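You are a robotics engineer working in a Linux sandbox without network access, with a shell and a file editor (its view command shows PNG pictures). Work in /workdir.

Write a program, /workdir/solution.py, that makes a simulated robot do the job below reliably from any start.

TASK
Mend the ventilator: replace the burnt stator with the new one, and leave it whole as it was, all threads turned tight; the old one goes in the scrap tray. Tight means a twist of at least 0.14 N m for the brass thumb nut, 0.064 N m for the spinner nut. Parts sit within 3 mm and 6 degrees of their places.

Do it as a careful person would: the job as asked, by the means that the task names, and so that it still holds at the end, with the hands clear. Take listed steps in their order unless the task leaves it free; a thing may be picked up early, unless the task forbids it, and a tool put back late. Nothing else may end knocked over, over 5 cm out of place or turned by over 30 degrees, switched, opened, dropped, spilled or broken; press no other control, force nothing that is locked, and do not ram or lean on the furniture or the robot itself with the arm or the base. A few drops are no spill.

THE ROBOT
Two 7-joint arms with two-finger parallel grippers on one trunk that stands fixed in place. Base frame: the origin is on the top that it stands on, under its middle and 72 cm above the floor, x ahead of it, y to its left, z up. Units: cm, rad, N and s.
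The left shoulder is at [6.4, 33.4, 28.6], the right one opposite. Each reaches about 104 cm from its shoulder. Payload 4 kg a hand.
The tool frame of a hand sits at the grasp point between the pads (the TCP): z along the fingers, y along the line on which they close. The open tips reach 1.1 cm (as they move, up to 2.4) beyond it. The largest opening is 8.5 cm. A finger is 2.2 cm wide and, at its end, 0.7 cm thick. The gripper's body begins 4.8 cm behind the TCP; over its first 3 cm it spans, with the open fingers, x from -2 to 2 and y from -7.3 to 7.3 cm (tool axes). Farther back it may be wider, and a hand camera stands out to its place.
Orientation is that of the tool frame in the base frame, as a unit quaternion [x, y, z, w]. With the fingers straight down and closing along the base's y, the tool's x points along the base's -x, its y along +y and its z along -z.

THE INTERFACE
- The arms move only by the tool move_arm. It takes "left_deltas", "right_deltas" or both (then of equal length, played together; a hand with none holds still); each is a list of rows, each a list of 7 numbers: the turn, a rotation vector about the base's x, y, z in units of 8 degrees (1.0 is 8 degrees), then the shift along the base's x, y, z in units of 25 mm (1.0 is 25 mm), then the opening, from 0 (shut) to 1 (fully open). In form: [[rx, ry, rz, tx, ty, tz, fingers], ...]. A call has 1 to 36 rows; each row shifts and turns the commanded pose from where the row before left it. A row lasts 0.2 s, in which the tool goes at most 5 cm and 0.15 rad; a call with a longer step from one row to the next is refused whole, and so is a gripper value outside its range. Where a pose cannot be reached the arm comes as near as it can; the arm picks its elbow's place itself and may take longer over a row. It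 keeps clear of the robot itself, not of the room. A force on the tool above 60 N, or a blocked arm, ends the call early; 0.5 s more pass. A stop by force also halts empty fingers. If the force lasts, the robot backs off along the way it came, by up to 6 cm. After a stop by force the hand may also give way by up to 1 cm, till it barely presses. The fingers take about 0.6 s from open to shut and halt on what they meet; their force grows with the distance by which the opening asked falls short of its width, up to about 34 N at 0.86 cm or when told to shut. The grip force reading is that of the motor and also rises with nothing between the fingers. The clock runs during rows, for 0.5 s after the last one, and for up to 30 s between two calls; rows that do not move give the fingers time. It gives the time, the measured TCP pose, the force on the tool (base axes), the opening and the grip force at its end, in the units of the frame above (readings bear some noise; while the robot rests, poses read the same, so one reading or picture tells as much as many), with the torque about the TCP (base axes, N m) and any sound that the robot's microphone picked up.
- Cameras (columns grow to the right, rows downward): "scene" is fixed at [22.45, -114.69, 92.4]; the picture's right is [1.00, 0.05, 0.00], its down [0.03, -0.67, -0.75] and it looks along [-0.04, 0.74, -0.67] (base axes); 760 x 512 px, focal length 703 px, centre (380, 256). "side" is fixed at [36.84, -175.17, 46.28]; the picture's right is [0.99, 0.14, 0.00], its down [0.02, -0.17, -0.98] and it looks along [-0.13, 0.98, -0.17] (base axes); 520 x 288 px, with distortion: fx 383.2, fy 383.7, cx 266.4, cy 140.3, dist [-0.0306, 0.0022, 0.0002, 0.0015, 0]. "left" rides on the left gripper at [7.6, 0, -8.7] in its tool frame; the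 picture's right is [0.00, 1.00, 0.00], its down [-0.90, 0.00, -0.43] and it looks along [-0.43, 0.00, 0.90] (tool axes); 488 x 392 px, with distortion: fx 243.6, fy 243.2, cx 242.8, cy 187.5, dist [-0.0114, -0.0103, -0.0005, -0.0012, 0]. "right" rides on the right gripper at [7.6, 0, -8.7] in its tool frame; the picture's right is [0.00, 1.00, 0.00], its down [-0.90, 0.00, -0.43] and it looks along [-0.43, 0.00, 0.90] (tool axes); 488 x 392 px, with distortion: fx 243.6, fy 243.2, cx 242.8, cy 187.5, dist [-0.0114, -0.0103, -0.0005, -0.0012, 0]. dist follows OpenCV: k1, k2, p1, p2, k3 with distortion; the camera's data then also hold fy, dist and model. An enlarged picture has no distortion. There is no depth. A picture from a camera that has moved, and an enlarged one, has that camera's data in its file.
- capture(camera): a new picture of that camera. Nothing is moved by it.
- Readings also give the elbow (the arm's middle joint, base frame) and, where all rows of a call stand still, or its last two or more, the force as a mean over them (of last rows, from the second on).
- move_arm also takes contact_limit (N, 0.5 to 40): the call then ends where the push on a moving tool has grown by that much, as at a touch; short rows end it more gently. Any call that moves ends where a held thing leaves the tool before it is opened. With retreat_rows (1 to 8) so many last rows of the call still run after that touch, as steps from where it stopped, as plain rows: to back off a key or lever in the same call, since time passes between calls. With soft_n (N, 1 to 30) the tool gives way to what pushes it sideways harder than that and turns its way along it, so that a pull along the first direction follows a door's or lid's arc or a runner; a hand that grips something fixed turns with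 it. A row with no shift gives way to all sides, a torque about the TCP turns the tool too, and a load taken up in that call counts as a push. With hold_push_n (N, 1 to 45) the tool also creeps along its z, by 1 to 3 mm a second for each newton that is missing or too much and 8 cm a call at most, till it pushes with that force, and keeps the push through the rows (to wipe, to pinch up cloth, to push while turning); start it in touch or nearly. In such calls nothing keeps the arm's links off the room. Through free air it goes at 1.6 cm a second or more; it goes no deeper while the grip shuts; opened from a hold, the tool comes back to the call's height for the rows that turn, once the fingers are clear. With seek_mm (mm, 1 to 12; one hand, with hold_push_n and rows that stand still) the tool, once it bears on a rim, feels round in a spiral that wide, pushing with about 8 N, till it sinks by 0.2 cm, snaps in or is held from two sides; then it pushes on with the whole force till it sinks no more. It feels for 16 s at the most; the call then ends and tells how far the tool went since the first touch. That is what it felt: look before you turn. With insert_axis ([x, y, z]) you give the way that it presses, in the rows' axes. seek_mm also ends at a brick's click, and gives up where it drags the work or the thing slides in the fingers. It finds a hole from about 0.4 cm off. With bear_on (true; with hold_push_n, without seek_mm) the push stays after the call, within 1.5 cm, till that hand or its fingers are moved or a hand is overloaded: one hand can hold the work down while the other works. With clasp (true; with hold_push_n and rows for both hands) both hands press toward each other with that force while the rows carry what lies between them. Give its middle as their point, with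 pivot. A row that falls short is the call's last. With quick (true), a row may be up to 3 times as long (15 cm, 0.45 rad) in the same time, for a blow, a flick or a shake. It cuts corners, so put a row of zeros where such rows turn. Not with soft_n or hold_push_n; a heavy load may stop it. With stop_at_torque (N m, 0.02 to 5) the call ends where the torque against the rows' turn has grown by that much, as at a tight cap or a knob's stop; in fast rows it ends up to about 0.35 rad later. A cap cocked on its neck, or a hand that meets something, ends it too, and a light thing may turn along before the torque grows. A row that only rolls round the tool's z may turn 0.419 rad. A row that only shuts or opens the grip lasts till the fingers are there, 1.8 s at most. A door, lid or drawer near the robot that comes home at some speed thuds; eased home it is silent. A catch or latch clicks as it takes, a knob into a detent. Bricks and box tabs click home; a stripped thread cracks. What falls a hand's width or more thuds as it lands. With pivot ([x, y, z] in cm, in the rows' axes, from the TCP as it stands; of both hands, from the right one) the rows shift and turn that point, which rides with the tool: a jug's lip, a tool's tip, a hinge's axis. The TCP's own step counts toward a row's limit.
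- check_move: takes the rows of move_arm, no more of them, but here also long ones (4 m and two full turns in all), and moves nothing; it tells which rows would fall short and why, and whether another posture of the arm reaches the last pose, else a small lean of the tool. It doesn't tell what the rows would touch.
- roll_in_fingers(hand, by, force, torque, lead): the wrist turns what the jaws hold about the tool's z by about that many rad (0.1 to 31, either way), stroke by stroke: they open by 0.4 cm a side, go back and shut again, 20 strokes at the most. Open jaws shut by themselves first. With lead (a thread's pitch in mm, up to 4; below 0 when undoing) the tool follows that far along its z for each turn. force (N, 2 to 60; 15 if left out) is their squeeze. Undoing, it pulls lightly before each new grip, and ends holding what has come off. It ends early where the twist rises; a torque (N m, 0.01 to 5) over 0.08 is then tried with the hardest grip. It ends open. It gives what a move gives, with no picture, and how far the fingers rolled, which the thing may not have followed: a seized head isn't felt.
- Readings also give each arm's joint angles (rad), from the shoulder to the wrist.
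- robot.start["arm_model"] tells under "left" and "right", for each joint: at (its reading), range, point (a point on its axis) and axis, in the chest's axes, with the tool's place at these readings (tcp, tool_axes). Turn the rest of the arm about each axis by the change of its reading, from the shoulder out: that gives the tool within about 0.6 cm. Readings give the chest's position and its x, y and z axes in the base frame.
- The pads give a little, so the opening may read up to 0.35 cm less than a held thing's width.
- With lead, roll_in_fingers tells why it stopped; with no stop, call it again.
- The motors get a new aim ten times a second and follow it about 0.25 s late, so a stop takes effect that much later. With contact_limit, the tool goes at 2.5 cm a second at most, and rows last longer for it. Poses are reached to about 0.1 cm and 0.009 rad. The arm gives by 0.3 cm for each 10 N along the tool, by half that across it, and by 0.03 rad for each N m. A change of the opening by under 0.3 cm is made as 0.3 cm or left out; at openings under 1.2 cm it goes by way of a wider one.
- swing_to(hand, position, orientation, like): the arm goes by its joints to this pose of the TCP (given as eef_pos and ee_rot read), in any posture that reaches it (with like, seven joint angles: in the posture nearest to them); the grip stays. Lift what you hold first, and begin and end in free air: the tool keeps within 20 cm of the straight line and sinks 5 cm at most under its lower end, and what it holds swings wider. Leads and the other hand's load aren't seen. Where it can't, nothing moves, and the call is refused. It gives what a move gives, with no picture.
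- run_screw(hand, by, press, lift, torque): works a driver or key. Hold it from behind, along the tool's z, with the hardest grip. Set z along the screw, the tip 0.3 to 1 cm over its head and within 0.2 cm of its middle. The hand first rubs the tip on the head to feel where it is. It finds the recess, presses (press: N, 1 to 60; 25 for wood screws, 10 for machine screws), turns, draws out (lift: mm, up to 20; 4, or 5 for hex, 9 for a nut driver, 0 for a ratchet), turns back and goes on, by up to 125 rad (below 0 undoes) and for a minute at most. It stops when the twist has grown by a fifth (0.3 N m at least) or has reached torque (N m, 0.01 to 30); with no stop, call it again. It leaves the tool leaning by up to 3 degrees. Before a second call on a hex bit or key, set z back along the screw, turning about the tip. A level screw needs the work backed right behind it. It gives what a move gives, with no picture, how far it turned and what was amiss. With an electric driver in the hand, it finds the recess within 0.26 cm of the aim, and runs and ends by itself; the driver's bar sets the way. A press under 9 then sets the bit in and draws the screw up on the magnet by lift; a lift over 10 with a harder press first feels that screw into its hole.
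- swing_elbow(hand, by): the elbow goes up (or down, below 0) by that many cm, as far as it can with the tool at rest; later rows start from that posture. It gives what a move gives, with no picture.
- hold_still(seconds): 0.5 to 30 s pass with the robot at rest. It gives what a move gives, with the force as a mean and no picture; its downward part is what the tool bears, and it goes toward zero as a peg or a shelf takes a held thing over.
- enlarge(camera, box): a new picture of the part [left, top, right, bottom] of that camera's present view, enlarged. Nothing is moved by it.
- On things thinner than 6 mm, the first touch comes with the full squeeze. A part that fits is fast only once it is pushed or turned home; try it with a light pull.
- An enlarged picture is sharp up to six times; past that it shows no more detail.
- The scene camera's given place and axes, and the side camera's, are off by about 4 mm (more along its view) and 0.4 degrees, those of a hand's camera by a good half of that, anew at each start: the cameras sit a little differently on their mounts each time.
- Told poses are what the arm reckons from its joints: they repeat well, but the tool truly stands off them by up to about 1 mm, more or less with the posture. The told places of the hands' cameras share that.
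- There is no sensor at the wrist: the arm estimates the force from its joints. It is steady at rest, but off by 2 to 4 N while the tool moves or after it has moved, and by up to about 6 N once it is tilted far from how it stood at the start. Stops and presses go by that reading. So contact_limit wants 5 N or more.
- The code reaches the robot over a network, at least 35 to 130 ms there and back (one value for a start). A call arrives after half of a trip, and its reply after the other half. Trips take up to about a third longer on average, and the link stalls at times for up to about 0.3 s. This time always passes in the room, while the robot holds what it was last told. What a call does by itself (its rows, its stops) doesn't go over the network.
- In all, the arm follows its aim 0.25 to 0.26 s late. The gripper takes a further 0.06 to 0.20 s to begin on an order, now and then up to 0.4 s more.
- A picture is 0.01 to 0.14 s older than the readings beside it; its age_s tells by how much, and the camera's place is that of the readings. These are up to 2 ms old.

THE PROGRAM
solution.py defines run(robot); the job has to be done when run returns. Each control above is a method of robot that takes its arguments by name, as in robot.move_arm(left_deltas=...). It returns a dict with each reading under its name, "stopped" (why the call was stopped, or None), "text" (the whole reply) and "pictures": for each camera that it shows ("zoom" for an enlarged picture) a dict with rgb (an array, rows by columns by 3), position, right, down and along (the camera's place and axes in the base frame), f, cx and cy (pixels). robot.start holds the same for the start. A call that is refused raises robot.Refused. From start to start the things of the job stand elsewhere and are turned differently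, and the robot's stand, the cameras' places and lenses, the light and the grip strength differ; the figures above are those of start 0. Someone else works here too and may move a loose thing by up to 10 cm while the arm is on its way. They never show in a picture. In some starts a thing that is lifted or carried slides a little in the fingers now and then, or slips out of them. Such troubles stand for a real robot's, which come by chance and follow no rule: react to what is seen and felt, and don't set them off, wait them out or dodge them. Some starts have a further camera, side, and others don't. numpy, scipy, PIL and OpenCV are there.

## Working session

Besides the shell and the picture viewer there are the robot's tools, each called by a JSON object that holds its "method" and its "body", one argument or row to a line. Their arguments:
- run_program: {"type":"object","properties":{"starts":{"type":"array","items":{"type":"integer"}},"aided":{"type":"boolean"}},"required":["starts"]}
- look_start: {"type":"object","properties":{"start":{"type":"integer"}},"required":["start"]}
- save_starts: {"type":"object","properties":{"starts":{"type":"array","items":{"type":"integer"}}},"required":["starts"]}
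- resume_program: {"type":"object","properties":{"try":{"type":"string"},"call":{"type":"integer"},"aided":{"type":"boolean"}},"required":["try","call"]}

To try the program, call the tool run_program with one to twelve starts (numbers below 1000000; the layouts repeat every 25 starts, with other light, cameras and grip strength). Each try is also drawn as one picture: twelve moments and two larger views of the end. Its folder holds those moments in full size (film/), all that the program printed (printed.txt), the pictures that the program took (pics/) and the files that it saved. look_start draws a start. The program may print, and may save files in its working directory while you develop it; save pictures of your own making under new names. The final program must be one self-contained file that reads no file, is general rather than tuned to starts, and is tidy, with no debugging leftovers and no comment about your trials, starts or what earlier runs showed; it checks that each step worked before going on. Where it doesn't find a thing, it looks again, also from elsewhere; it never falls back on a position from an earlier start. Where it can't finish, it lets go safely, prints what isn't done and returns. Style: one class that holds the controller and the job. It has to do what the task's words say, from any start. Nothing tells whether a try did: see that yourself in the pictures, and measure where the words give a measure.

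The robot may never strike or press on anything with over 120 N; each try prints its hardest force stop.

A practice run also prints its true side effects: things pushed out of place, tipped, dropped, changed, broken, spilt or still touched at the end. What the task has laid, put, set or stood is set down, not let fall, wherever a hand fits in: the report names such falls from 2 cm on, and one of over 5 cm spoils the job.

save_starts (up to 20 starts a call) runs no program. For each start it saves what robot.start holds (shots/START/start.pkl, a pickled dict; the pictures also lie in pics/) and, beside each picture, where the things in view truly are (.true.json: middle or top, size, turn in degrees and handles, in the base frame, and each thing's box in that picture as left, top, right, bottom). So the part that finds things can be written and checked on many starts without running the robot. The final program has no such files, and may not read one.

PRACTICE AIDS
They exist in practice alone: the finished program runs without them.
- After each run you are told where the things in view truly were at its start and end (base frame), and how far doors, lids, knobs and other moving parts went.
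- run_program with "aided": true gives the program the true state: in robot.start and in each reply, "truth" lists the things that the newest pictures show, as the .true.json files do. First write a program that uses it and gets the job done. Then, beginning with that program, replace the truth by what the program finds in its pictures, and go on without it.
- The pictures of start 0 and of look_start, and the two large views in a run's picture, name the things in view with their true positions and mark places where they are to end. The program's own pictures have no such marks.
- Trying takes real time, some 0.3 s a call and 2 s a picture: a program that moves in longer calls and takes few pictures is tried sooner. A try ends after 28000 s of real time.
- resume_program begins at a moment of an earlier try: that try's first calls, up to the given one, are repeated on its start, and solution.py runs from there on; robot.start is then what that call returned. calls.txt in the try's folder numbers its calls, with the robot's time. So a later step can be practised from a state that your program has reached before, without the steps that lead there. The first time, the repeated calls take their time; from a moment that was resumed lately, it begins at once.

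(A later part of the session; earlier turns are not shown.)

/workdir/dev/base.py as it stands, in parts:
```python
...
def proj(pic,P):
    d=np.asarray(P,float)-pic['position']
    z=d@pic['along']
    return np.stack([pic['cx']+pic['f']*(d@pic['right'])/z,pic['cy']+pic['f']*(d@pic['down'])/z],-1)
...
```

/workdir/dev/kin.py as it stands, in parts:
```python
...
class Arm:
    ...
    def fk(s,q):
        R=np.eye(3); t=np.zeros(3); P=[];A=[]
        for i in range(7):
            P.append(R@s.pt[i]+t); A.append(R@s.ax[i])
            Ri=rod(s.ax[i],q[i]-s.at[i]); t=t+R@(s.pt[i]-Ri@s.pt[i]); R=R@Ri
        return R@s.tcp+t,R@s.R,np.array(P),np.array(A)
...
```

View /workdir/pics/m.png

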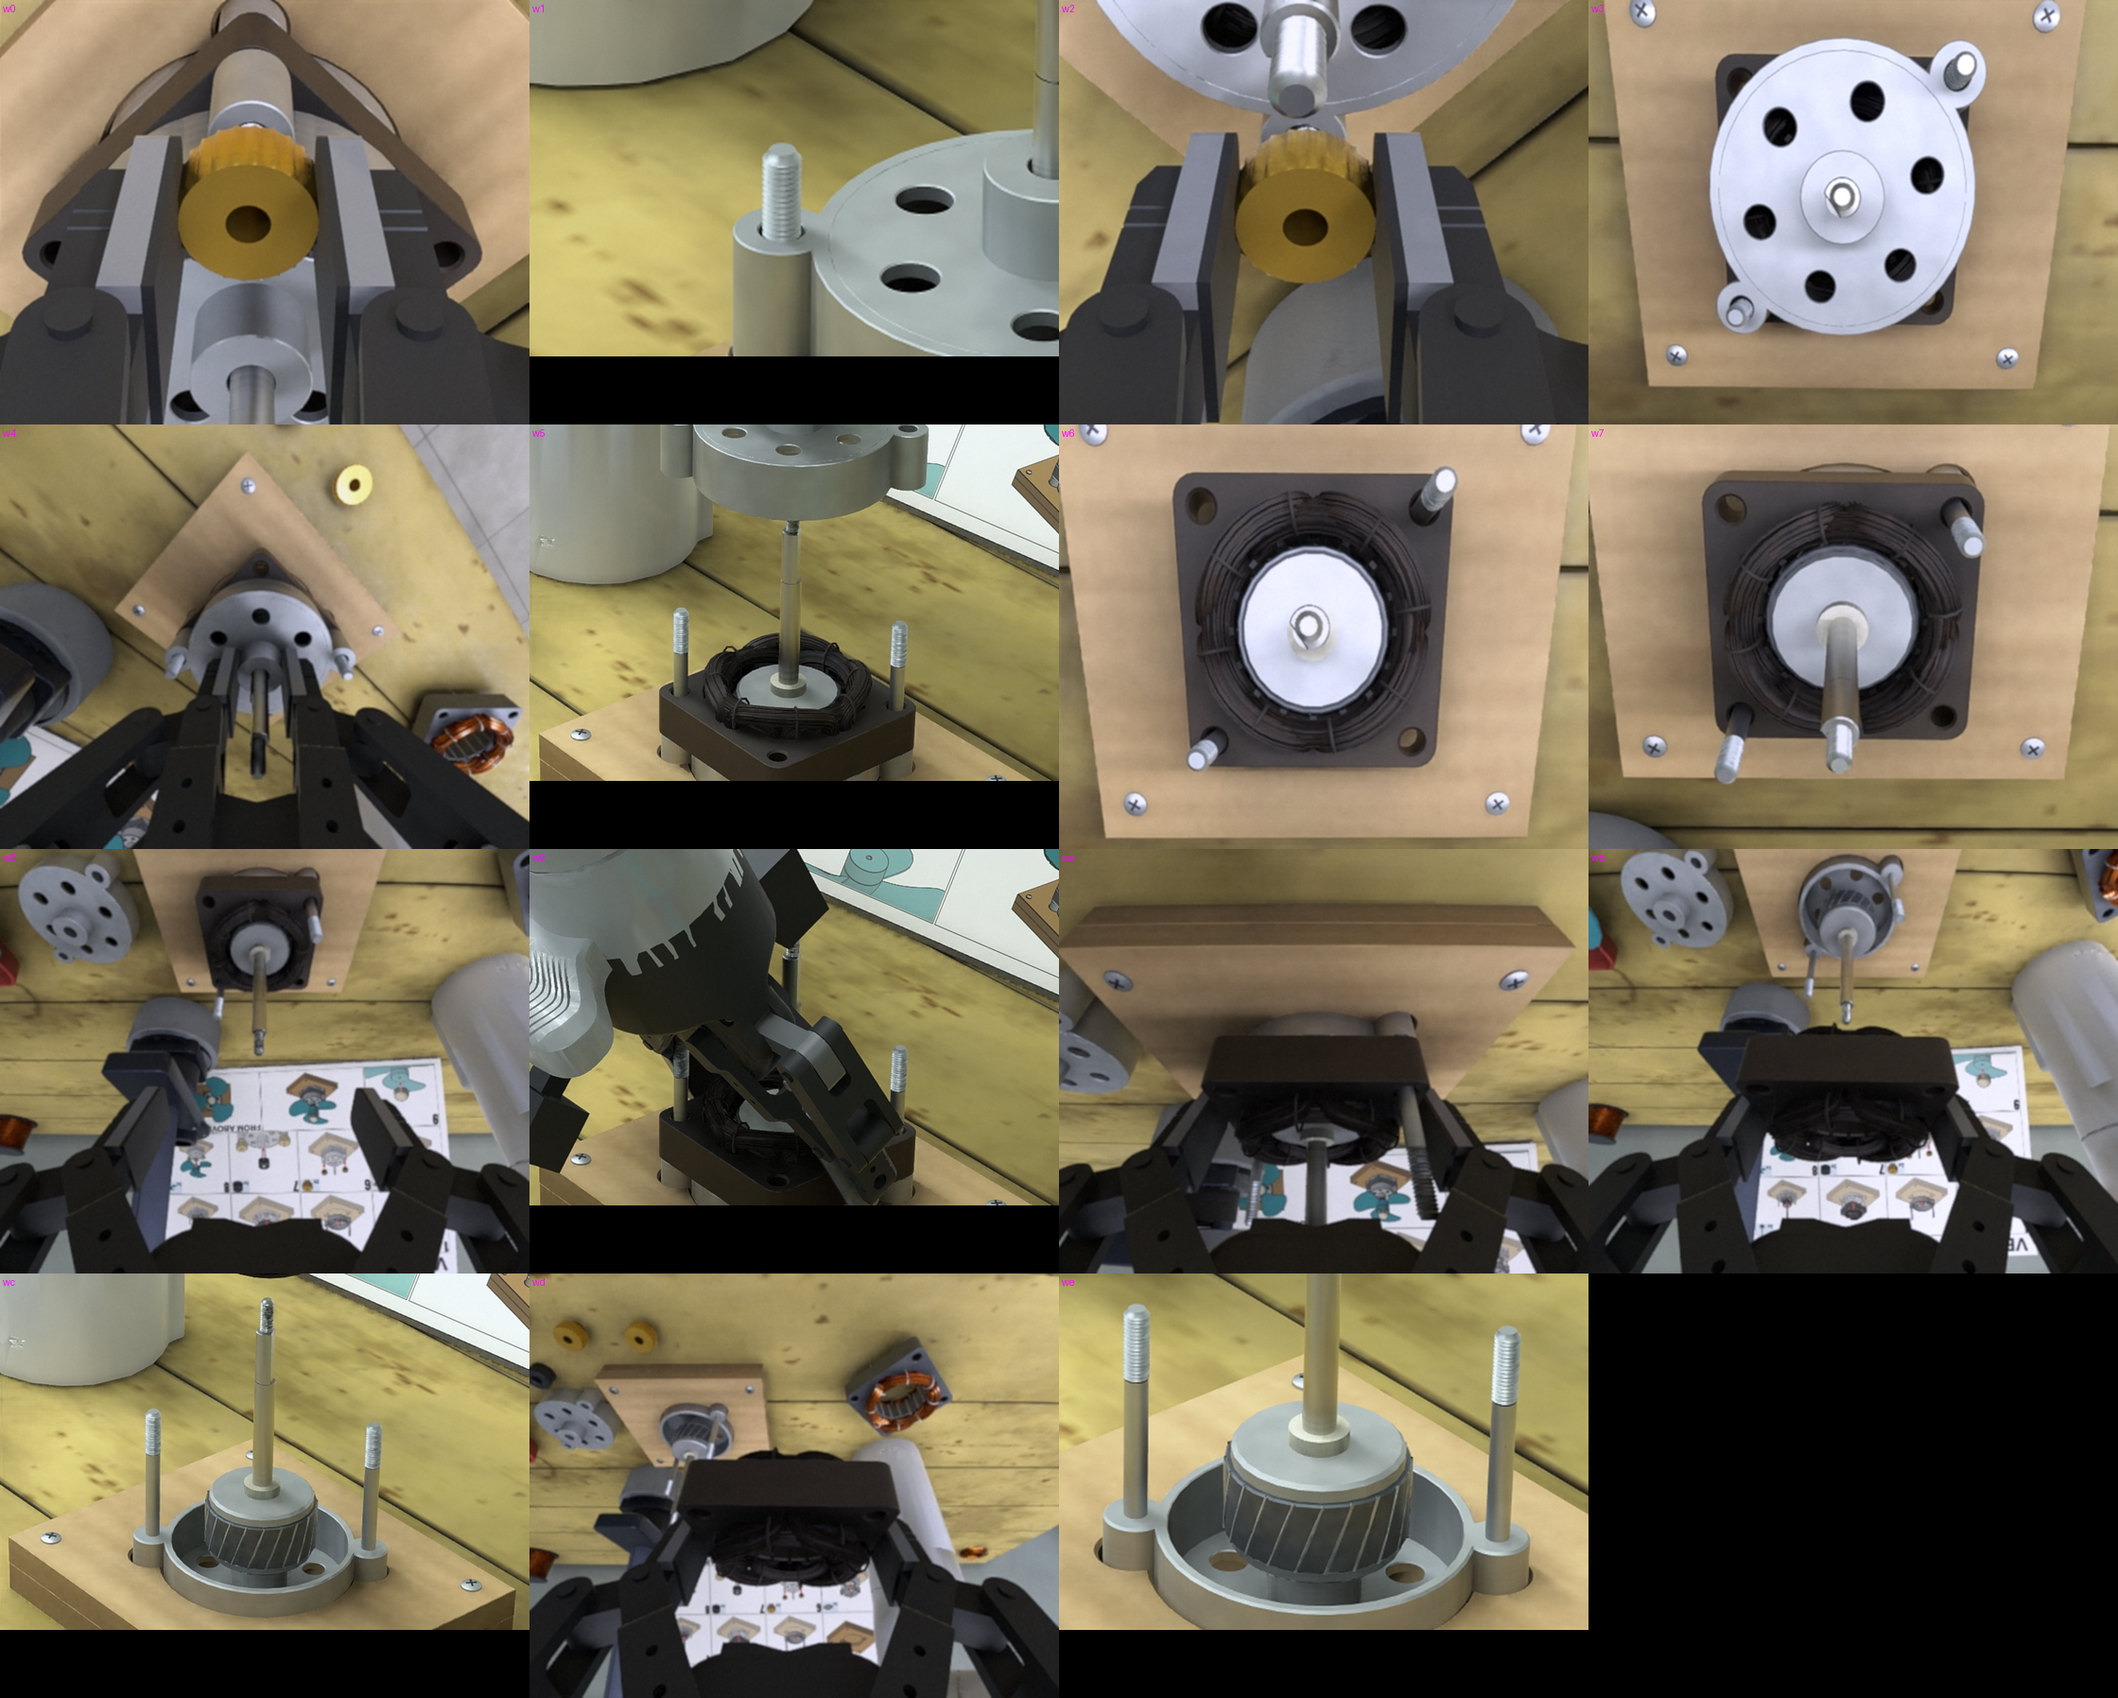

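```bash
cd /workdir && python3 - <<'EOF'
import pickle,numpy as np
from scipy.spatial.transform import Rotation as Rot
np.set_printoptions(precision=3,suppress=True)
for i in range(8):
    s=pickle.load(open(f'shots/{i}/start.pkl','rb'))
    for h in('left','right'):
        R=Rot.from_quat(s[h+'_ee_rot']).as_matrix(); p=s['pictures'][h]
        print(i,h,R.T@(p['position']-s[h+'_eef_pos']),R.T@p['along'],R.T@p['right'],p['f'],p['cx'],p['cy'],p['dist'])
z=pickle.load(open('runs/014_start8/w6.pkl','rb')); print({k:v for k,v in z.items() if k!='rgb'})
import json; print(open('runs/014_start8/pics/'+sorted(__import__('os').listdir('runs/014_start8/pics'))[4]).read())
EOF
cat > dev/ortho.py <<'EOF'
import pickle,numpy as np,cv2,sys
def proj(pic,P):
    d=np.asarray(P,float)-pic['position']; z=d@pic['along']
    x=(d@pic['right'])/z; y=(d@pic['down'])/z
    if pic.get('dist') is not None:
        k1,k2,p1,p2,k3=pic['dist']; r2=np.minimum(x*x+y*y,2.5); k=1+k1*r2+k2*r2*r2
        x,y=x*k+2*p1*x*y+p2*(r2+2*x*x),y*k+p1*(r2+2*y*y)+2*p2*x*y
    return np.stack([pic['cx']+pic['f']*x,pic['cy']+pic.get('fy',pic['f'])*y],-1)
def ortho(pic,c,z,half,n=800,step=1):
    g=np.linspace(-half,half,n); X,Y=np.meshgrid(c[0]+g,c[1]-g)
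    u=proj(pic,np.stack([X,Y,np.full_like(X,z)],-1)).astype(np.float32)-0.5
    im=cv2.remap(pic['rgb'],u[...,0],u[...,1],cv2.INTER_CUBIC)
    im=np.ascontiguousarray(im)
    for k in np.arange(-(half//step)*step,half+1e-6,step):
        q=int(round((k+half)/(2*half)*(n-1)))
        o=im.copy(); cv2.line(o,(q,0),(q,n),(255,0,255),1); cv2.line(o,(0,q),(n,q),(255,0,255),1); im=cv2.addWeighted(im,0.65,o,0.35,0)
        cv2.putText(im,'%g'%round(c[0]+k,2),(q+2,12),0,0.35,(255,255,255)); cv2.putText(im,'%g'%round(c[1]-k,2),(2,q-2),0,0.35,(255,255,255))
    return im
def L(f): return pickle.load(open('/workdir/runs/'+f+'.pkl','rb'))
def show(ims,cols=3,out='/workdir/pics/m.png'):
    H=max(i.shape[0] for i in ims);W=max(i.shape[1] for i in ims)
    M=np.zeros((H*((len(ims)+cols-1)//cols),W*min(cols,len(ims)),3),np.uint8)
    for k,i in enumerate(ims): M[H*(k//cols):H*(k//cols)+i.shape[0],W*(k%cols):W*(k%cols)+i.shape[1]]=i
    cv2.imwrite(out,M[...,::-1])
EOF
python3 - <<'EOF'
import sys; sys.path.insert(0,'/workdir/dev')
from ortho import *
F=(14.2,-10)
show([ortho(L('014_start8/w6'),F,5.3,5,700),ortho(L('014_start8/w7'),F,5.3,5,700),ortho(L('014_start8/w3'),F,7.4,5,700),
ortho(L('014_start8/w6'),F,2.4,8,700),ortho(L('014_start8/w7'),F,2.4,8,700),ortho(L('007_start8/overz'),F,11.5,11,700)])
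EOF
```

```text
0 left [ 7.56  -0.128 -8.53 ] [-0.431 -0.001  0.902] [-0.     1.     0.001] 243.6 242.8 187.5 [-0.011 -0.01  -0.001 -0.001  0.   ]
0 right [ 7.61   0.017 -8.68 ] [-0.432 -0.001  0.902] [-0.001  1.     0.001] 243.6 242.8 187.5 [-0.011 -0.01  -0.001 -0.001  0.   ]
1 left [ 7.56 -0.11 -8.52] [-0.431 -0.001  0.902] [0.002 1.    0.002] 243.6 242.8 187.5 [-0.011 -0.01  -0.001 -0.001  0.   ]
1 right [ 7.61  0.   -8.68] [-0.431  0.     0.902] [0.003 1.    0.001] 243.6 242.8 187.5 [-0.011 -0.01  -0.001 -0.001  0.   ]
2 left [ 7.533 -0.142 -8.525] [-0.43   0.001  0.903] [-0.001  1.    -0.001] 243.6 242.8 187.5 [-0.011 -0.01  -0.001 -0.001  0.   ]
2 right [ 7.553  0.02  -8.655] [-0.43   0.     0.903] [-0.001  1.    -0.   ] 243.6 242.8 187.5 [-0.011 -0.01  -0.001 -0.001  0.   ]
3 left [ 7.55  -0.105 -8.55 ] [-0.431 -0.001  0.902] [-0.001  1.     0.   ] 243.6 242.8 187.5 [-0.011 -0.01  -0.001 -0.001  0.   ]
3 right [ 7.57   0.055 -8.67 ] [-0.43   0.     0.903] [-0.001  1.    -0.001] 243.6 242.8 187.5 [-0.011 -0.01  -0.001 -0.001  0.   ]
4 left [ 7.54 -0.11 -8.56] [-0.429  0.     0.903] [-0.002  1.    -0.001] 243.6 242.8 187.5 [-0.011 -0.01  -0.001 -0.001  0.   ]
4 right [ 7.603  0.01  -8.675] [-0.429 -0.     0.903] [-0.001  1.    -0.   ] 243.6 242.8 187.5 [-0.011 -0.01  -0.001 -0.001  0.   ]
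5 left [ 7.52 -0.1  -8.57] [-0.428  0.001  0.903] [-0.001  1.    -0.001] 243.6 242.8 187.5 [-0.011 -0.01  -0.001 -0.001  0.   ]
5 right [ 7.597  0.035 -8.665] [-0.43   0.001  0.903] [-0.001  1.    -0.002] 243.6 242.8 187.5 [-0.011 -0.01  -0.001 -0.001  0.   ]
6 left [ 7.551 -0.12  -8.59 ] [-0.43  -0.001  0.903] [-0.002  1.     0.001] 243.6 242.8 187.5 [-0.011 -0.01  -0.001 -0.001  0.   ]
6 right [ 7.563  0.057 -8.685] [-0.429 -0.003  0.903] [-0.001  1.     0.002] 243.6 242.8 187.5 [-0.011 -0.01  -0.001 -0.001  0.   ]
7 left [ 7.55  -0.133 -8.53 ] [-0.429 -0.001  0.903] [0.    1.    0.001] 243.6 242.8 187.5 [-0.011 -0.01  -0.001 -0.001  0.   ]
7 right [ 7.6   0.02 -8.68] [-0.429 -0.001  0.903] [-0.001  1.     0.   ] 243.6 242.8 187.5 [-0.011 -0.01  -0.001 -0.001  0.   ]
{'position': array([14.1 , -9.91, 27.52]), 'right': array([-0.004, -1.   ,  0.002]), 'down': array([-0.903,  0.004,  0.43 ]), 'along': array([-0.43 , -0.   , -0.903]), 'f': 663.2, 'cx': 242.5, 'cy': 518.4, 'age_s': 0.021}
{"position": [22.51, -18.15, 19.72], "right": [-0.7079, -0.7063, -0.0003], "down": [-0.638, 0.6393, 0.4292], "along": [-0.3029, 0.304, -0.9032], "f": 777.3, "cx": 238.1, "cy": 65.6, "age_s": 0.033}
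```

View /workdir/pics/m.png

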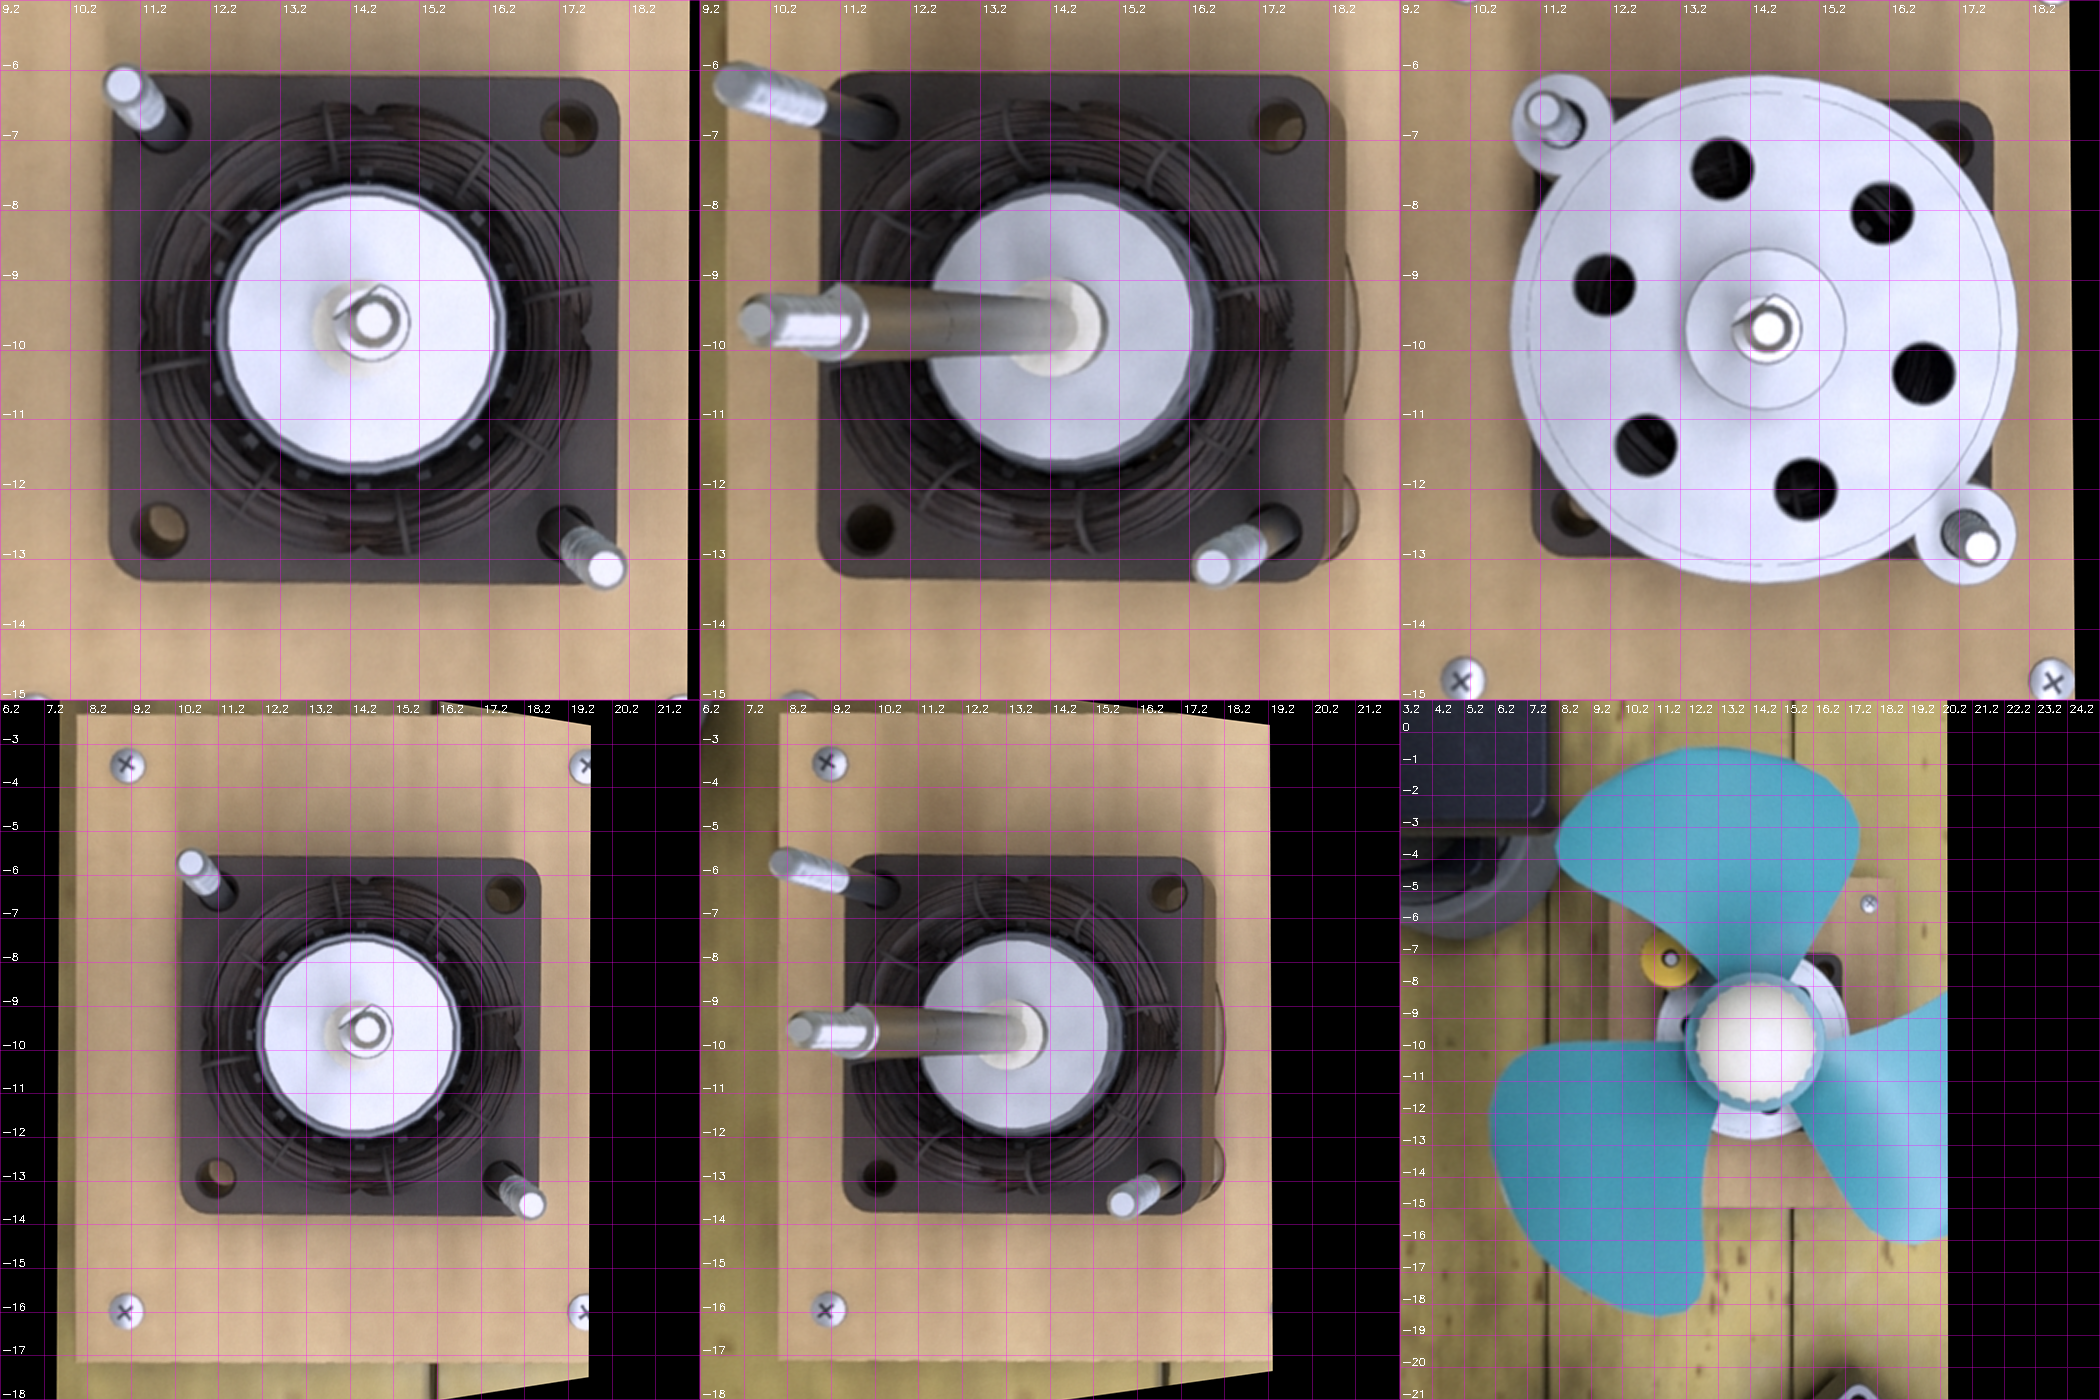

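```bash
cd /workdir && cat > dev/sph.py <<'EOF'
import sys; sys.path.insert(0,'/workdir/dev')
from ortho import *
from kin import *
def hand(gap):
    f=gap/2; tip=1.05+np.sqrt(5.715**2-(f-0.49)**2)-4.3
    s=[]
    for sg in(1,-1):
        s+=[(0,sg*(f+0.5),tip-0.9,1.2),(0,sg*(f+0.6),tip-2.7,1.3),(0,sg*(f+1.6),tip-4.9,1.9),(0,sg*(3.7+0.42*f),tip-7.4,1.7),(0,sg*(5.0+0.22*f),-9.0,1.7),(5.6,sg*2.6,-15.6,2.6)]
    s+=[(0,0,-7.2,2.9),(0,0,-10.5,4.0),(0,0,-14.5,4.2),(7.6,0,-8.7,2.2),(0,0,-18.5,4.4),(0,0,-22.5,4.4),(0,0,-26.5,4.8)]
    return np.array(s)
def spheres(a,q,gap):
    x,R,P,A=a.fk(q); H=hand(gap)
    out=[np.c_[x+H[:,:3]@R.T,H[:,3]]]
    for (i,j,n,r) in((1,3,7,6.0),(3,5,6,5.3)):
        t=np.linspace(0,1,n)[:,None]; out.append(np.c_[P[i]*(1-t)+P[j]*t,np.full(n,r)])
    out.append(np.array([[P[0][0],P[0][1],z,4.8] for z in(2,6,10,14,18,22)]))
    return np.vstack(out)
POLE=np.array([(0,0,2.5,5.2)]+[(x,y,9,1.8) for x in(-7,-4,-1,2,4.5,6.6) for y in(-1.7,1.7)]+[(-0.27*(z-10),0,z,2.2) for z in range(12,75,4)])
ims=[]
for i in (2,3,6,9,8,24):
    s=pickle.load(open(f'/workdir/shots/{i}/start.pkl','rb')); pic=s['pictures']['scene']; im=pic['rgb'].copy()
    S=np.vstack([spheres(Arm(s,h),s[h+'_joint angles'],8.5) for h in('left','right')]+[POLE])
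    u=proj(pic,S[:,:3]); d=(S[:,:3]-pic['position'])@pic['along']
    for uu,dd,r in zip(u,d,S[:,3]):
        if dd>5: cv2.circle(im,(int(uu[0]),int(uu[1])),int(r*pic['f']/dd),(255,0,255),1)
    ims.append(im)
show(ims)
EOF
python3 dev/sph.py
```

```text
(no output)
```

View /workdir/pics/m.png

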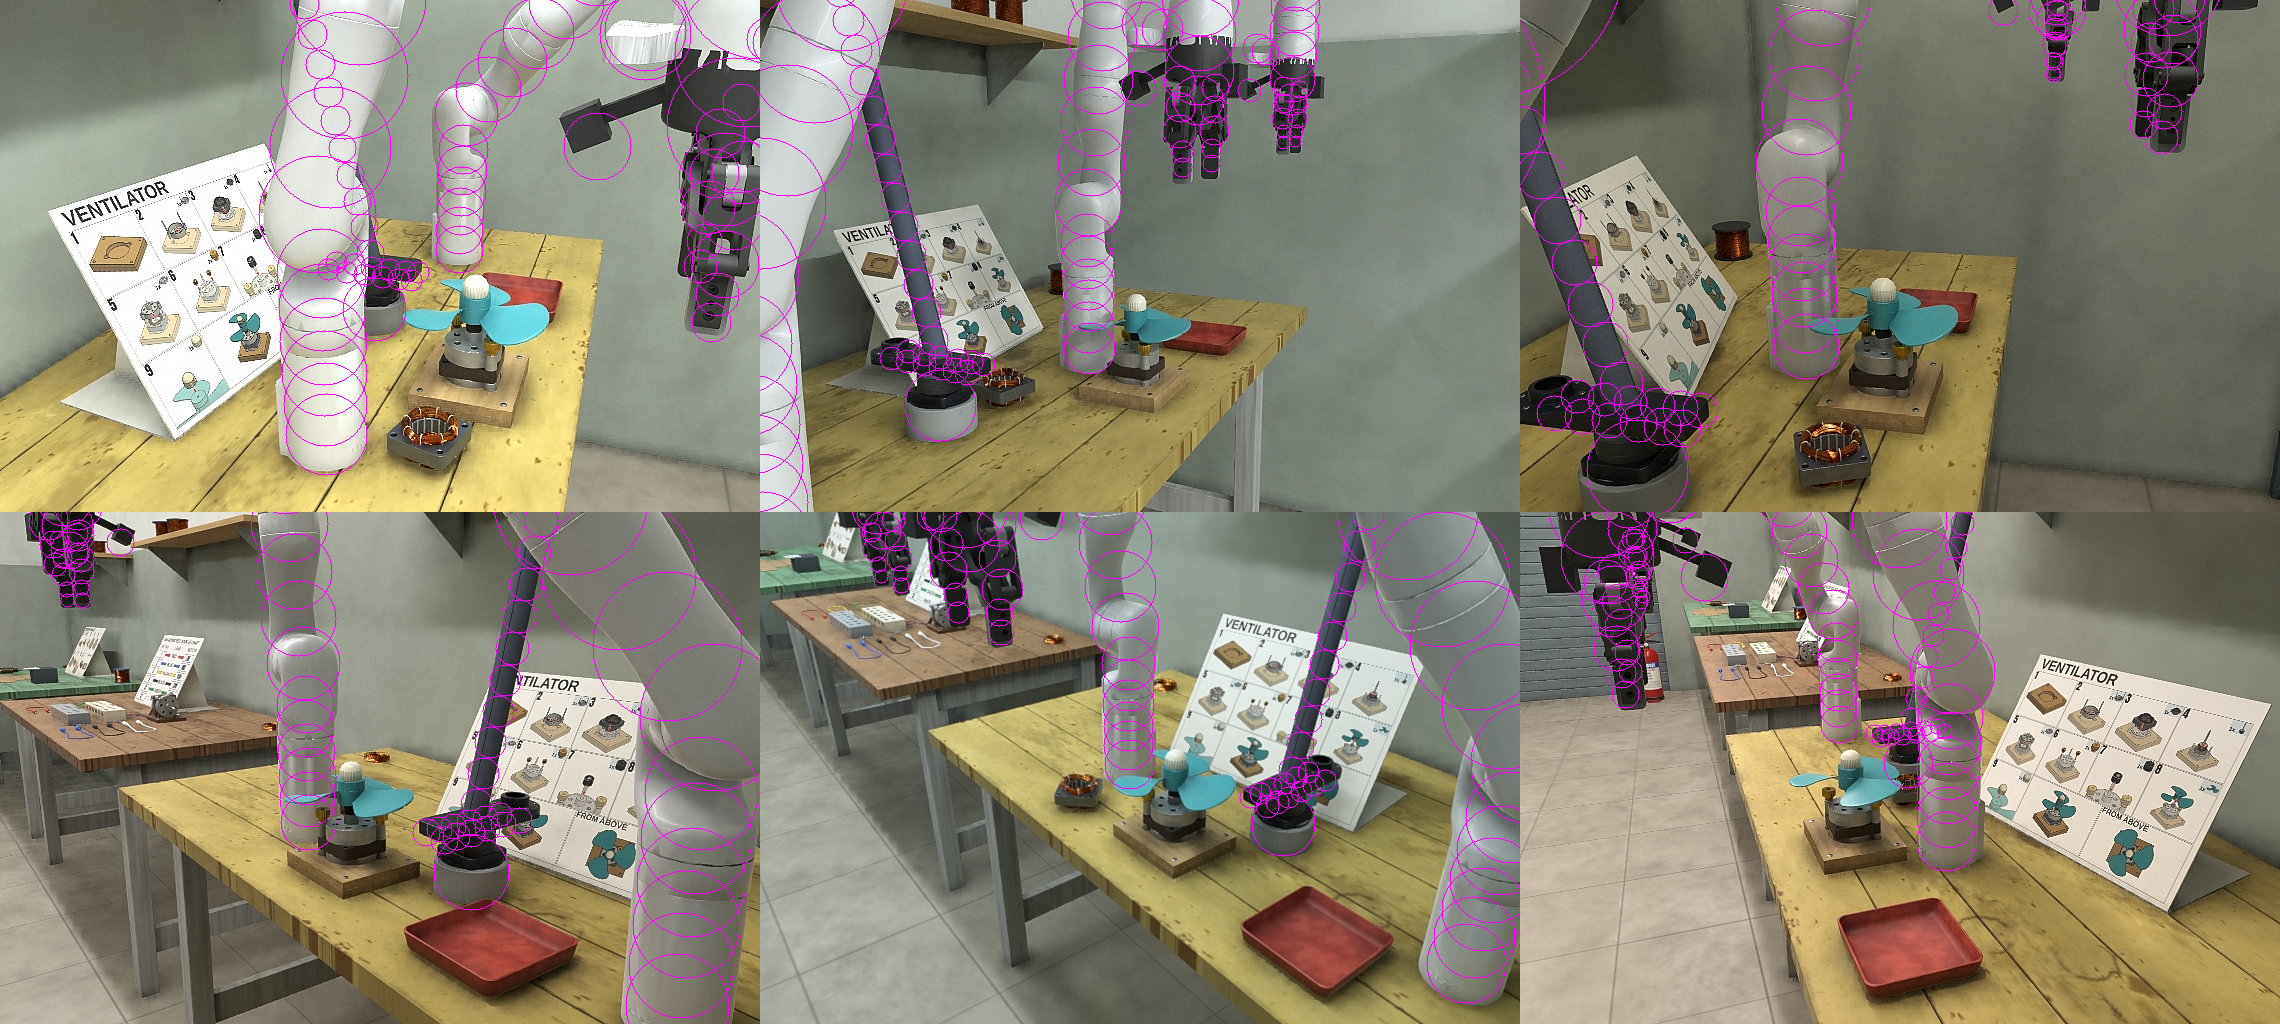

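```bash
mkdir -p /workdir/src && cd /workdir && cat > src/10_head.py <<'EOF'
"""Mend the ventilator: swap its burnt stator for the new one and build it up again.

Lengths are in cm and angles in degrees, unless a name or a comment says otherwise.
"""
from types import SimpleNamespace

import cv2
import numpy as np
from scipy import ndimage
from scipy.optimize import least_squares
from scipy.spatial.transform import Rotation


class Mender:
    """The controller and the job."""

    HANDS = ("left", "right")
    UP = np.array([0.0, 0.0, 1.0])
    FULL_GAP = 8.5
    CAMERA_AT = np.array([7.6, 0.0, -8.6])
    # The mast between the arms, as spheres: x, y, z, radius.
    MAST = np.array([(0, 0, 2.5, 5.2)]
                    + [(x, y, 9.8, 1.9) for x in (-8, -5, -2, 1, 4, 6.5) for y in (-1.7, 1.7)]
                    + [(-0.27 * (z - 10), 0, z, 2.3) for z in range(12, 80, 3)])

    def __init__(self, robot):
        self.robot = robot
        self.now = robot.start
        chest = np.array(self.now["chest position"], float)
        self.arm = {}
        for hand in self.HANDS:
            model = robot.start["arm_model"][hand]
            axes = np.array(model["axis"], float)
            self.arm[hand] = SimpleNamespace(
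                at=np.array(model["at"]), range=np.array(model["range"]),
                points=np.array(model["point"]) + chest,
                axes=axes / np.linalg.norm(axes, axis=1, keepdims=True),
                tcp=np.array(model["tcp"]) + chest,
                tool=Rotation.from_matrix(np.array(model["tool_axes"]).T).as_matrix(),
                aim=self.pose(hand), gap=self.now[hand + "_finger_gap"],
                mount=np.zeros(6), held=None)
        self.columns = np.zeros((0, 4))
        self.things = {}

EOF
cat > src/20_arm.py <<'EOF'
    # ------------------------------------------------------------------ geometry

    @staticmethod
    def spin(angle):
        """Rotation about the vertical."""
        return Rotation.from_euler("z", angle, degrees=True).as_matrix()

    @staticmethod
    def heading(angle):
        return np.array([np.cos(np.radians(angle)), np.sin(np.radians(angle)), 0.0])

    @staticmethod
    def bearing(vector):
        return float(np.degrees(np.arctan2(vector[1], vector[0])))

    @staticmethod
    def wrap(angle, period=360.0):
        return (angle + period / 2) % period - period / 2

    @classmethod
    def tool(cls, yaw, lean=0.0):
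        """Fingers down, camera toward yaw; the hand leans toward (+) or away from (-) the camera."""
        tip = Rotation.from_euler("y", lean, degrees=True).as_matrix()
        return cls.spin(yaw) @ tip @ np.diag([1.0, -1.0, -1.0])

    @staticmethod
    def tip(gap):
        """How far the finger tips reach beyond the TCP at this opening."""
        return float(np.sqrt(5.715 ** 2 - (gap / 2 - 0.49) ** 2) - 3.25)

    # ------------------------------------------------------------------ arm model

    def pose(self, hand):
        return (np.array(self.now[hand + "_eef_pos"], float),
                Rotation.from_quat(self.now[hand + "_ee_rot"]).as_matrix())

    def joints(self, hand):
        return np.array(self.now[hand + "_joint angles"], float)

    def other(self, hand):
        return self.HANDS[1 - self.HANDS.index(hand)]

    def chain(self, hand, q):
        """Tool poses, joint points and joint axes for a batch of postures."""
        arm = self.arm[hand]
        turn, shift = np.tile(np.eye(3), (len(q), 1, 1)), np.zeros((len(q), 3))
        points, axes = [], []
        for point, axis, angle in zip(arm.points, arm.axes, (q - arm.at).T):
            points.append(turn @ point + shift)
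            axes.append(turn @ axis)
            step = Rotation.from_rotvec(axes[-1] * angle[:, None]).as_matrix()
            turn = step @ turn
            shift = np.einsum("nij,nj->ni", step, shift - points[-1]) + points[-1]
        return turn @ arm.tcp + shift, turn @ arm.tool, np.stack(points, 1), np.stack(axes, 1)

    def solve(self, hand, places, turns, seeds, rounds=40):
        """Postures for a batch of tool poses, and which of the poses they reach."""
        low, high = self.arm[hand].range.T + np.array([[0.03], [-0.03]])
        q = np.array(seeds, float)
        for _ in range(rounds):
            place, turn, points, axes = self.chain(hand, q)
            twist = Rotation.from_matrix(turns @ turn.transpose(0, 2, 1)).as_rotvec()
            error = np.hstack([places - place, 30 * twist])
            reached = np.linalg.norm(error, axis=1) < 0.1
            if reached.all():
                break
            jacobian = np.concatenate([np.cross(axes, place[:, None] - points), 30 * axes], 2)
            square = jacobian.transpose(0, 2, 1) @ jacobian + 4 * np.eye(6)
            step = (jacobian @ np.linalg.solve(square, error[..., None]))[..., 0]
            step *= 0.4 / np.maximum(0.4, np.abs(step).max(1, keepdims=True))
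            q = np.clip(q + step, low, high)
        return q, reached

    def postures(self, hand, places, turns):
        """Elbow-up postures for a batch of tool poses, found from a straight, unturned arm."""
        arm = self.arm[hand]
        wrists = places - 31 * turns[:, :, 2] - arm.points[0]
        seeds = np.tile([0.0, 0.45, 0.0, 1.7, 0.0, 1.0, 0.0], (len(places), 1))
        seeds[:, 0] = np.arctan2(wrists[:, 1], wrists[:, 0]) * np.sign(arm.axes[0, 2])
        _, turn, _, axes = self.chain(hand, seeds)
        swivel = Rotation.from_matrix(turns @ turn.transpose(0, 2, 1)).as_quat(canonical=True)
        seeds[:, 6] = np.clip(2 * np.arctan2((swivel[:, :3] * axes[:, 6]).sum(1), swivel[:, 3]), -3, 3)
        return self.solve(hand, places, turns, seeds)

    def body(self, hand, q, gap):
        """Spheres round the hand and round the links, for a batch of postures."""
        half, tip = gap / 2, self.tip(gap)
        side = [(0, half + 0.5, tip - 1.2, 1.2), (0, half + 0.7, tip - 2.9, 1.3),
                (0, half + 1.5, tip - 4.9, 1.9), (0, 3.7 + 0.42 * half, tip - 7.4, 1.7),
                (0, 5.0 + 0.22 * half, -9.0, 1.7), (6.0, 2.6, -15.6, 2.6)]
        balls = np.array(side + [(x, -y, z, r) for x, y, z, r in side]
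                         + [(0, 0, -7.4, 2.8), (0, 0, -11, 4.0), (8.3, 0, -10.1, 2.1), (-4.3, 0, -11, 1.9),
                            (0, 0, -15, 4.2), (0, 0, -19, 4.4), (0, 0, -23, 4.4), (0, 0, -27, 4.8)])
        place, turn, points, _ = self.chain(hand, q)
        centres = place[:, None] + balls[:, :3] @ turn.transpose(0, 2, 1)
        along = np.linspace(0, 1, 7)[None, :, None]
        links = np.concatenate([points[:, a, None] * (1 - along) + points[:, b, None] * along
                                for a, b in ((1, 3), (3, 5))], 1)
        return (centres, balls[:, 3]), (links, np.repeat([6.3, 5.3], 7))

    def spheres(self, hand):
        """The arm as it stands now, as spheres: x, y, z, radius."""
        parts = self.body(hand, self.joints(hand)[None], self.now[hand + "_finger_gap"])
        return np.vstack([np.c_[centres[0], radii] for centres, radii in parts])

    @staticmethod
    def apart(centres, radii, balls):
        distance = np.linalg.norm(centres[:, :, None] - balls[:, :3], axis=3)
        return (distance - radii[:, None] - balls[:, 3]).min((1, 2))

    @staticmethod
    def above(centres, radii, columns):
        """Least distance from spheres to upright columns (x, y, radius, top)."""
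        out = np.linalg.norm(centres[:, :, None, :2] - columns[:, :2], axis=3) - columns[:, 2]
        over = centres[:, :, None, 2] - columns[:, 3]
        distance = np.hypot(np.maximum(out, 0), np.maximum(over, 0)) + np.minimum(np.maximum(out, over), 0)
        return (distance - radii[:, None]).min((1, 2))

    def obstacles(self, skip=()):
        """Columns for the arms' feet, for known things and for whatever else stands on the bench."""
        feet = [(*arm.points[0, :2], 5.0, 30.0) for arm in self.arm.values()]
        known = [column for name, thing in self.things.items() if name not in skip
                 for column in self.outline(name, thing)]
        return np.vstack([feet + known, self.columns])

    def clearance(self, hand, q, gap, skip=(), rival=None):
        """Free room round the arm for a batch of postures; the robot's own parts count as larger."""
        (centres, radii), (links, thick) = self.body(hand, q, gap)
        rival = self.spheres(self.other(hand)) if rival is None else rival
        robot = np.vstack([self.MAST, rival])
        columns = self.obstacles(skip)
        room = []
        for batch in np.array_split(np.arange(len(q)), 1 + len(q) // 40):
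            own = np.linalg.norm(centres[batch, :, None] - links[batch, None, :3], axis=3) - radii[:, None] - 6.3
            room.append(np.min([
                self.above(centres[batch], radii, columns),
                self.apart(centres[batch], radii, robot) - 1.0,
                self.apart(links[batch], thick, robot) - 1.0,
                own.min((1, 2)) - 0.5,
                (centres[batch, 2:, 2] - radii[2:]).min(1) + 1.0,
                links[batch, :, 0].min(1) + 14.0], axis=0))
        return np.concatenate(room)

EOF
cat > src/30_move.py <<'EOF'
    # ------------------------------------------------------------------ motion

    @staticmethod
    def between(start, end, stride=4.0, sweep=8.0):
        """Evenly spaced poses on the straight way from one pose to another, without the first."""
        shift = end[0] - start[0]
        twist = Rotation.from_matrix(end[1] @ start[1].T).as_rotvec()
        count = int(max(1, np.ceil(np.linalg.norm(shift) / stride),
                        np.ceil(np.degrees(np.linalg.norm(twist)) / sweep)))
        return [(start[0] + shift * part, Rotation.from_rotvec(twist * part).as_matrix() @ start[1])
                for part in np.arange(1, count + 1) / count]

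    def play(self, hand, steps, **options):
        """Run (place, turn, gap) steps as rows. Returns whether all of them were done."""
        arm = self.arm[hand]
        for first in range(0, len(steps), 36):
            rows, chunk = [], steps[first:first + 36]
            place, turn = start = arm.aim
            for new_place, new_turn, gap in chunk:
                twist = Rotation.from_matrix(new_turn @ turn.T).as_rotvec(degrees=True)
                rows.append([*map(float, twist / 8), *map(float, (new_place - place) / 2.5),
                             float(np.clip(gap / self.FULL_GAP, 0, 1))])
                place, turn = new_place, new_turn
            self.now = self.robot.move_arm(**{hand + "_deltas": rows}, **options)
            arm.aim, arm.gap = (place, turn), chunk[-1][2]
            if self.now["stopped"] or "out of reach" in self.now["text"]:
                arm.aim = self.stopped_at(hand, start[0], place)
                return False
        return True

    def stopped_at(self, hand, start, end):
        """The commanded pose after a call that ended early: on its line, as far as the tool got."""
        place, turn = self.pose(hand)
        way = (end - start) / max(np.linalg.norm(end - start), 1e-9)
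        on_line = start + way * ((place - start) @ way)
        aimed = self.arm[hand].aim[1]
        if np.linalg.norm(on_line - place) > 0.3 or Rotation.from_matrix(aimed @ turn.T).magnitude() > 0.03:
            return place, turn
        return on_line, aimed

    def glide(self, hand, *poses, gap=None, stride=4.0, **options):
        """Straight moves through these poses."""
        arm = self.arm[hand]
        gap = arm.gap if gap is None else gap
        steps, start = [], arm.aim
        for end in poses:
            steps += [(*pose, gap) for pose in self.between(start, end, stride)]
            start = end
        return self.play(hand, steps, **options)

    def shift(self, hand, by, **options):
        place, turn = self.arm[hand].aim
        return self.glide(hand, (place + by, turn), **options)

    def grip(self, hand, gap):
        """Drive the fingers to an opening and return the opening that they reach."""
        self.play(hand, [(*self.arm[hand].aim, gap)])
        return self.now[hand + "_finger_gap"]

    def trace(self, hand, poses, q=None):
        """The postures along straight moves through these poses, or None if they leave the reach."""
        q = self.joints(hand) if q is None else q
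        place, turn = self.chain(hand, q[None])[:2]
        start, path = (place[0], turn[0]), []
        for end in poses:
            for place, turn in self.between(start, end, 3.0, 12.0):
                solved, reached = self.solve(hand, place[None], turn[None], q[None], 12)
                if not reached[0]:
                    return None
                q = solved[0]
                path.append(q)
            start = end
        return np.array(path)

    def routes(self, hand, goal, height):
        """Ways up, across and down to a pose: the direct ones first, then detours."""
        place, turn = self.arm[hand].aim
        twist = Rotation.from_matrix(goal[1] @ turn.T).as_rotvec()
        angle = np.linalg.norm(twist)
        twists = [twist] + ([twist * (1 - 2 * np.pi / angle)] if angle > 1.2 else [])
        for out, rise in ((0, 0), (7, 0), (0, 8), (14, 4), (24, 10)):
            level = max(height, place[2], goal[0][2]) + rise
            first, last = np.r_[place[:2], level], np.r_[goal[0][:2], level]
            for twist in twists:
                middle = ((first + last) / 2 + [out, 0, 0], Rotation.from_rotvec(twist / 2).as_matrix() @ turn)
                route = [(first, turn), middle, (last, goal[1]), goal]
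                yield [pose for pose, before in zip(route, [(place, turn)] + route)
                       if np.linalg.norm(pose[0] - before[0]) + np.abs(pose[1] - before[1]).max() > 1e-6] or [goal]

    def travel(self, hand, place, turn, gap=None, height=0.0, skip=()):
        """Go through free air to a pose, crossing at the given height or above."""
        arm, goal = self.arm[hand], (np.array(place, float), turn)
        gap = arm.gap if gap is None else gap
        for _ in range(3):
            least = min(0.5, self.clearance(hand, self.joints(hand)[None], gap, skip)[0] - 0.2)
            for route in self.routes(hand, goal, height):
                path = self.trace(hand, route)
                if path is not None and self.clearance(hand, path, gap, skip).min() > least:
                    if self.glide(hand, *route, gap=gap):
                        return
                    break
            else:
                break
        self.swing(hand, goal, gap, skip)

    def swing(self, hand, goal, gap, skip):
        """Change to a fresh posture in front of the bench, then go on to the goal."""
        (end,), (reached,) = self.postures(hand, goal[0][None], goal[1][None])
        if not reached:
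            raise RuntimeError("a pose is out of reach")
        arm = self.arm[hand]
        self.shift(hand, self.UP * max(0.0, 28 - arm.aim[0][2]), gap=gap)
        for out in (0, 8, 16, 24):
            over = (np.array([goal[0][0] + out, goal[0][1], max(goal[0][2], 28.0)]), goal[1])
            path = self.trace(hand, [(np.r_[goal[0][:2], over[0][2]], goal[1]), over], end)
            if path is None or self.clearance(hand, np.linspace(self.joints(hand), path[-1], 25), gap, skip).min() < 0.5:
                continue
            try:
                self.now = self.robot.swing_to(hand=hand, position=over[0].tolist(), like=path[-1].tolist(),
                                               orientation=Rotation.from_matrix(over[1]).as_quat().tolist())
            except self.robot.Refused:
                continue
            arm.aim = self.pose(hand) if self.now["stopped"] else over
            if self.glide(hand, (np.r_[goal[0][:2], over[0][2]], goal[1]), goal, gap=gap):
                return
        raise RuntimeError("no clear way for the %s arm" % hand)

EOF
cat > src/40_see.py <<'EOF'
    # ------------------------------------------------------------------ pictures

    def view(self, picture, hand=None):
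        """A picture with its camera, corrected for how a hand's camera sits on its mount."""
        axes = np.stack([picture["right"], picture["down"], picture["along"]], 1)
        axes = Rotation.from_matrix(axes).as_matrix()
        mount = self.arm[hand].mount if hand else np.zeros(6)
        return SimpleNamespace(
            rgb=picture["rgb"], eye=picture["position"] + axes @ mount[:3],
            axes=axes @ Rotation.from_rotvec(mount[3:]).as_matrix(),
            f=np.array([picture["f"], picture.get("fy", picture["f"])]),
            centre=np.array([picture["cx"], picture["cy"]]) - 0.5, dist=picture.get("dist"))

    @staticmethod
    def project(view, points):
        local = (np.asarray(points, float) - view.eye) @ view.axes
        flat = local[..., :2] / np.maximum(local[..., 2:], 1e-3)
        if view.dist is not None:
            k1, k2, p1, p2, k3 = view.dist
            x, y = np.moveaxis(np.clip(flat, -1.5, 1.5), -1, 0)
            r2 = x * x + y * y
            scale = 1 + r2 * (k1 + r2 * (k2 + r2 * k3))
            flat = np.stack([x * scale + 2 * p1 * x * y + p2 * (r2 + 2 * x * x),
                             y * scale + 2 * p2 * x * y + p1 * (r2 + 2 * y * y)], -1)
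        return view.centre + view.f * flat

    def snap(self, camera):
        picture = self.robot.capture(camera=camera)["pictures"][camera]
        return self.view(picture, camera if camera in self.HANDS else None)

EOF
cat src/10_head.py src/20_arm.py src/30_move.py src/40_see.py > solution.py; cat >> solution.py <<'EOF'
    def outline(self,name,thing): return [(*thing[:2],10,16.5)]
import time
def run(robot):
    m=Mender(robot); t0=time.time(); print('start',time.strftime('%X'))
    F=np.array([t for t in robot.start['truth'] if 'burnt' in t['name']][0]['centre']); F[2]=0
    m.things['fan']=F
    w='left' if F[1]<0 else 'right'; n=m.other(w); s=1 if w=='left' else -1
    def log(h): print(h,m.now['time'],round(time.time()-t0),m.now[h+'_eef_pos'],m.now[h+'_joint angles'],m.now[h+'_elbow'],m.now['stopped'],[l for l in m.now['text'].split('\n') if 'reach' in l])
    def look(h,eye,yaw,lean=0):
        R=m.tool(yaw,lean); m.travel(h,np.array(eye)-R@m.CAMERA_AT,R,height=26); log(h); m.snap(h)
    print(robot.check_move(**{w+'_deltas':[[0,0,0,-3,0,0,1]]})['text'])
    print(robot.check_move(**{n+'_deltas':[[0,0,0,-14,0,-8,1]]}))
    for yaw,eye in ((-60*s,[20,-50*s,46]),(-90*s,[6,-58*s,46])):
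        try: look(n,eye,yaw)
        except RuntimeError as e: print(e)
    m.travel(n,[41,-47*s,33],m.tool(-90*s),height=26); log(n)
    look(w,[30,F[1]+30*s,46],0)
    for yaw,z in ((30*s,38),(-50*s,33),(-130*s,38),(-200*s,33)):
        try: look(w,F+9*m.heading(yaw)+[0,0,z],yaw)
        except RuntimeError as e: print(e)
    look(w,F+[0,0,36],-60*s,-25)
    print('end',time.strftime('%X'))
EOF
```

```text
(no output)
```

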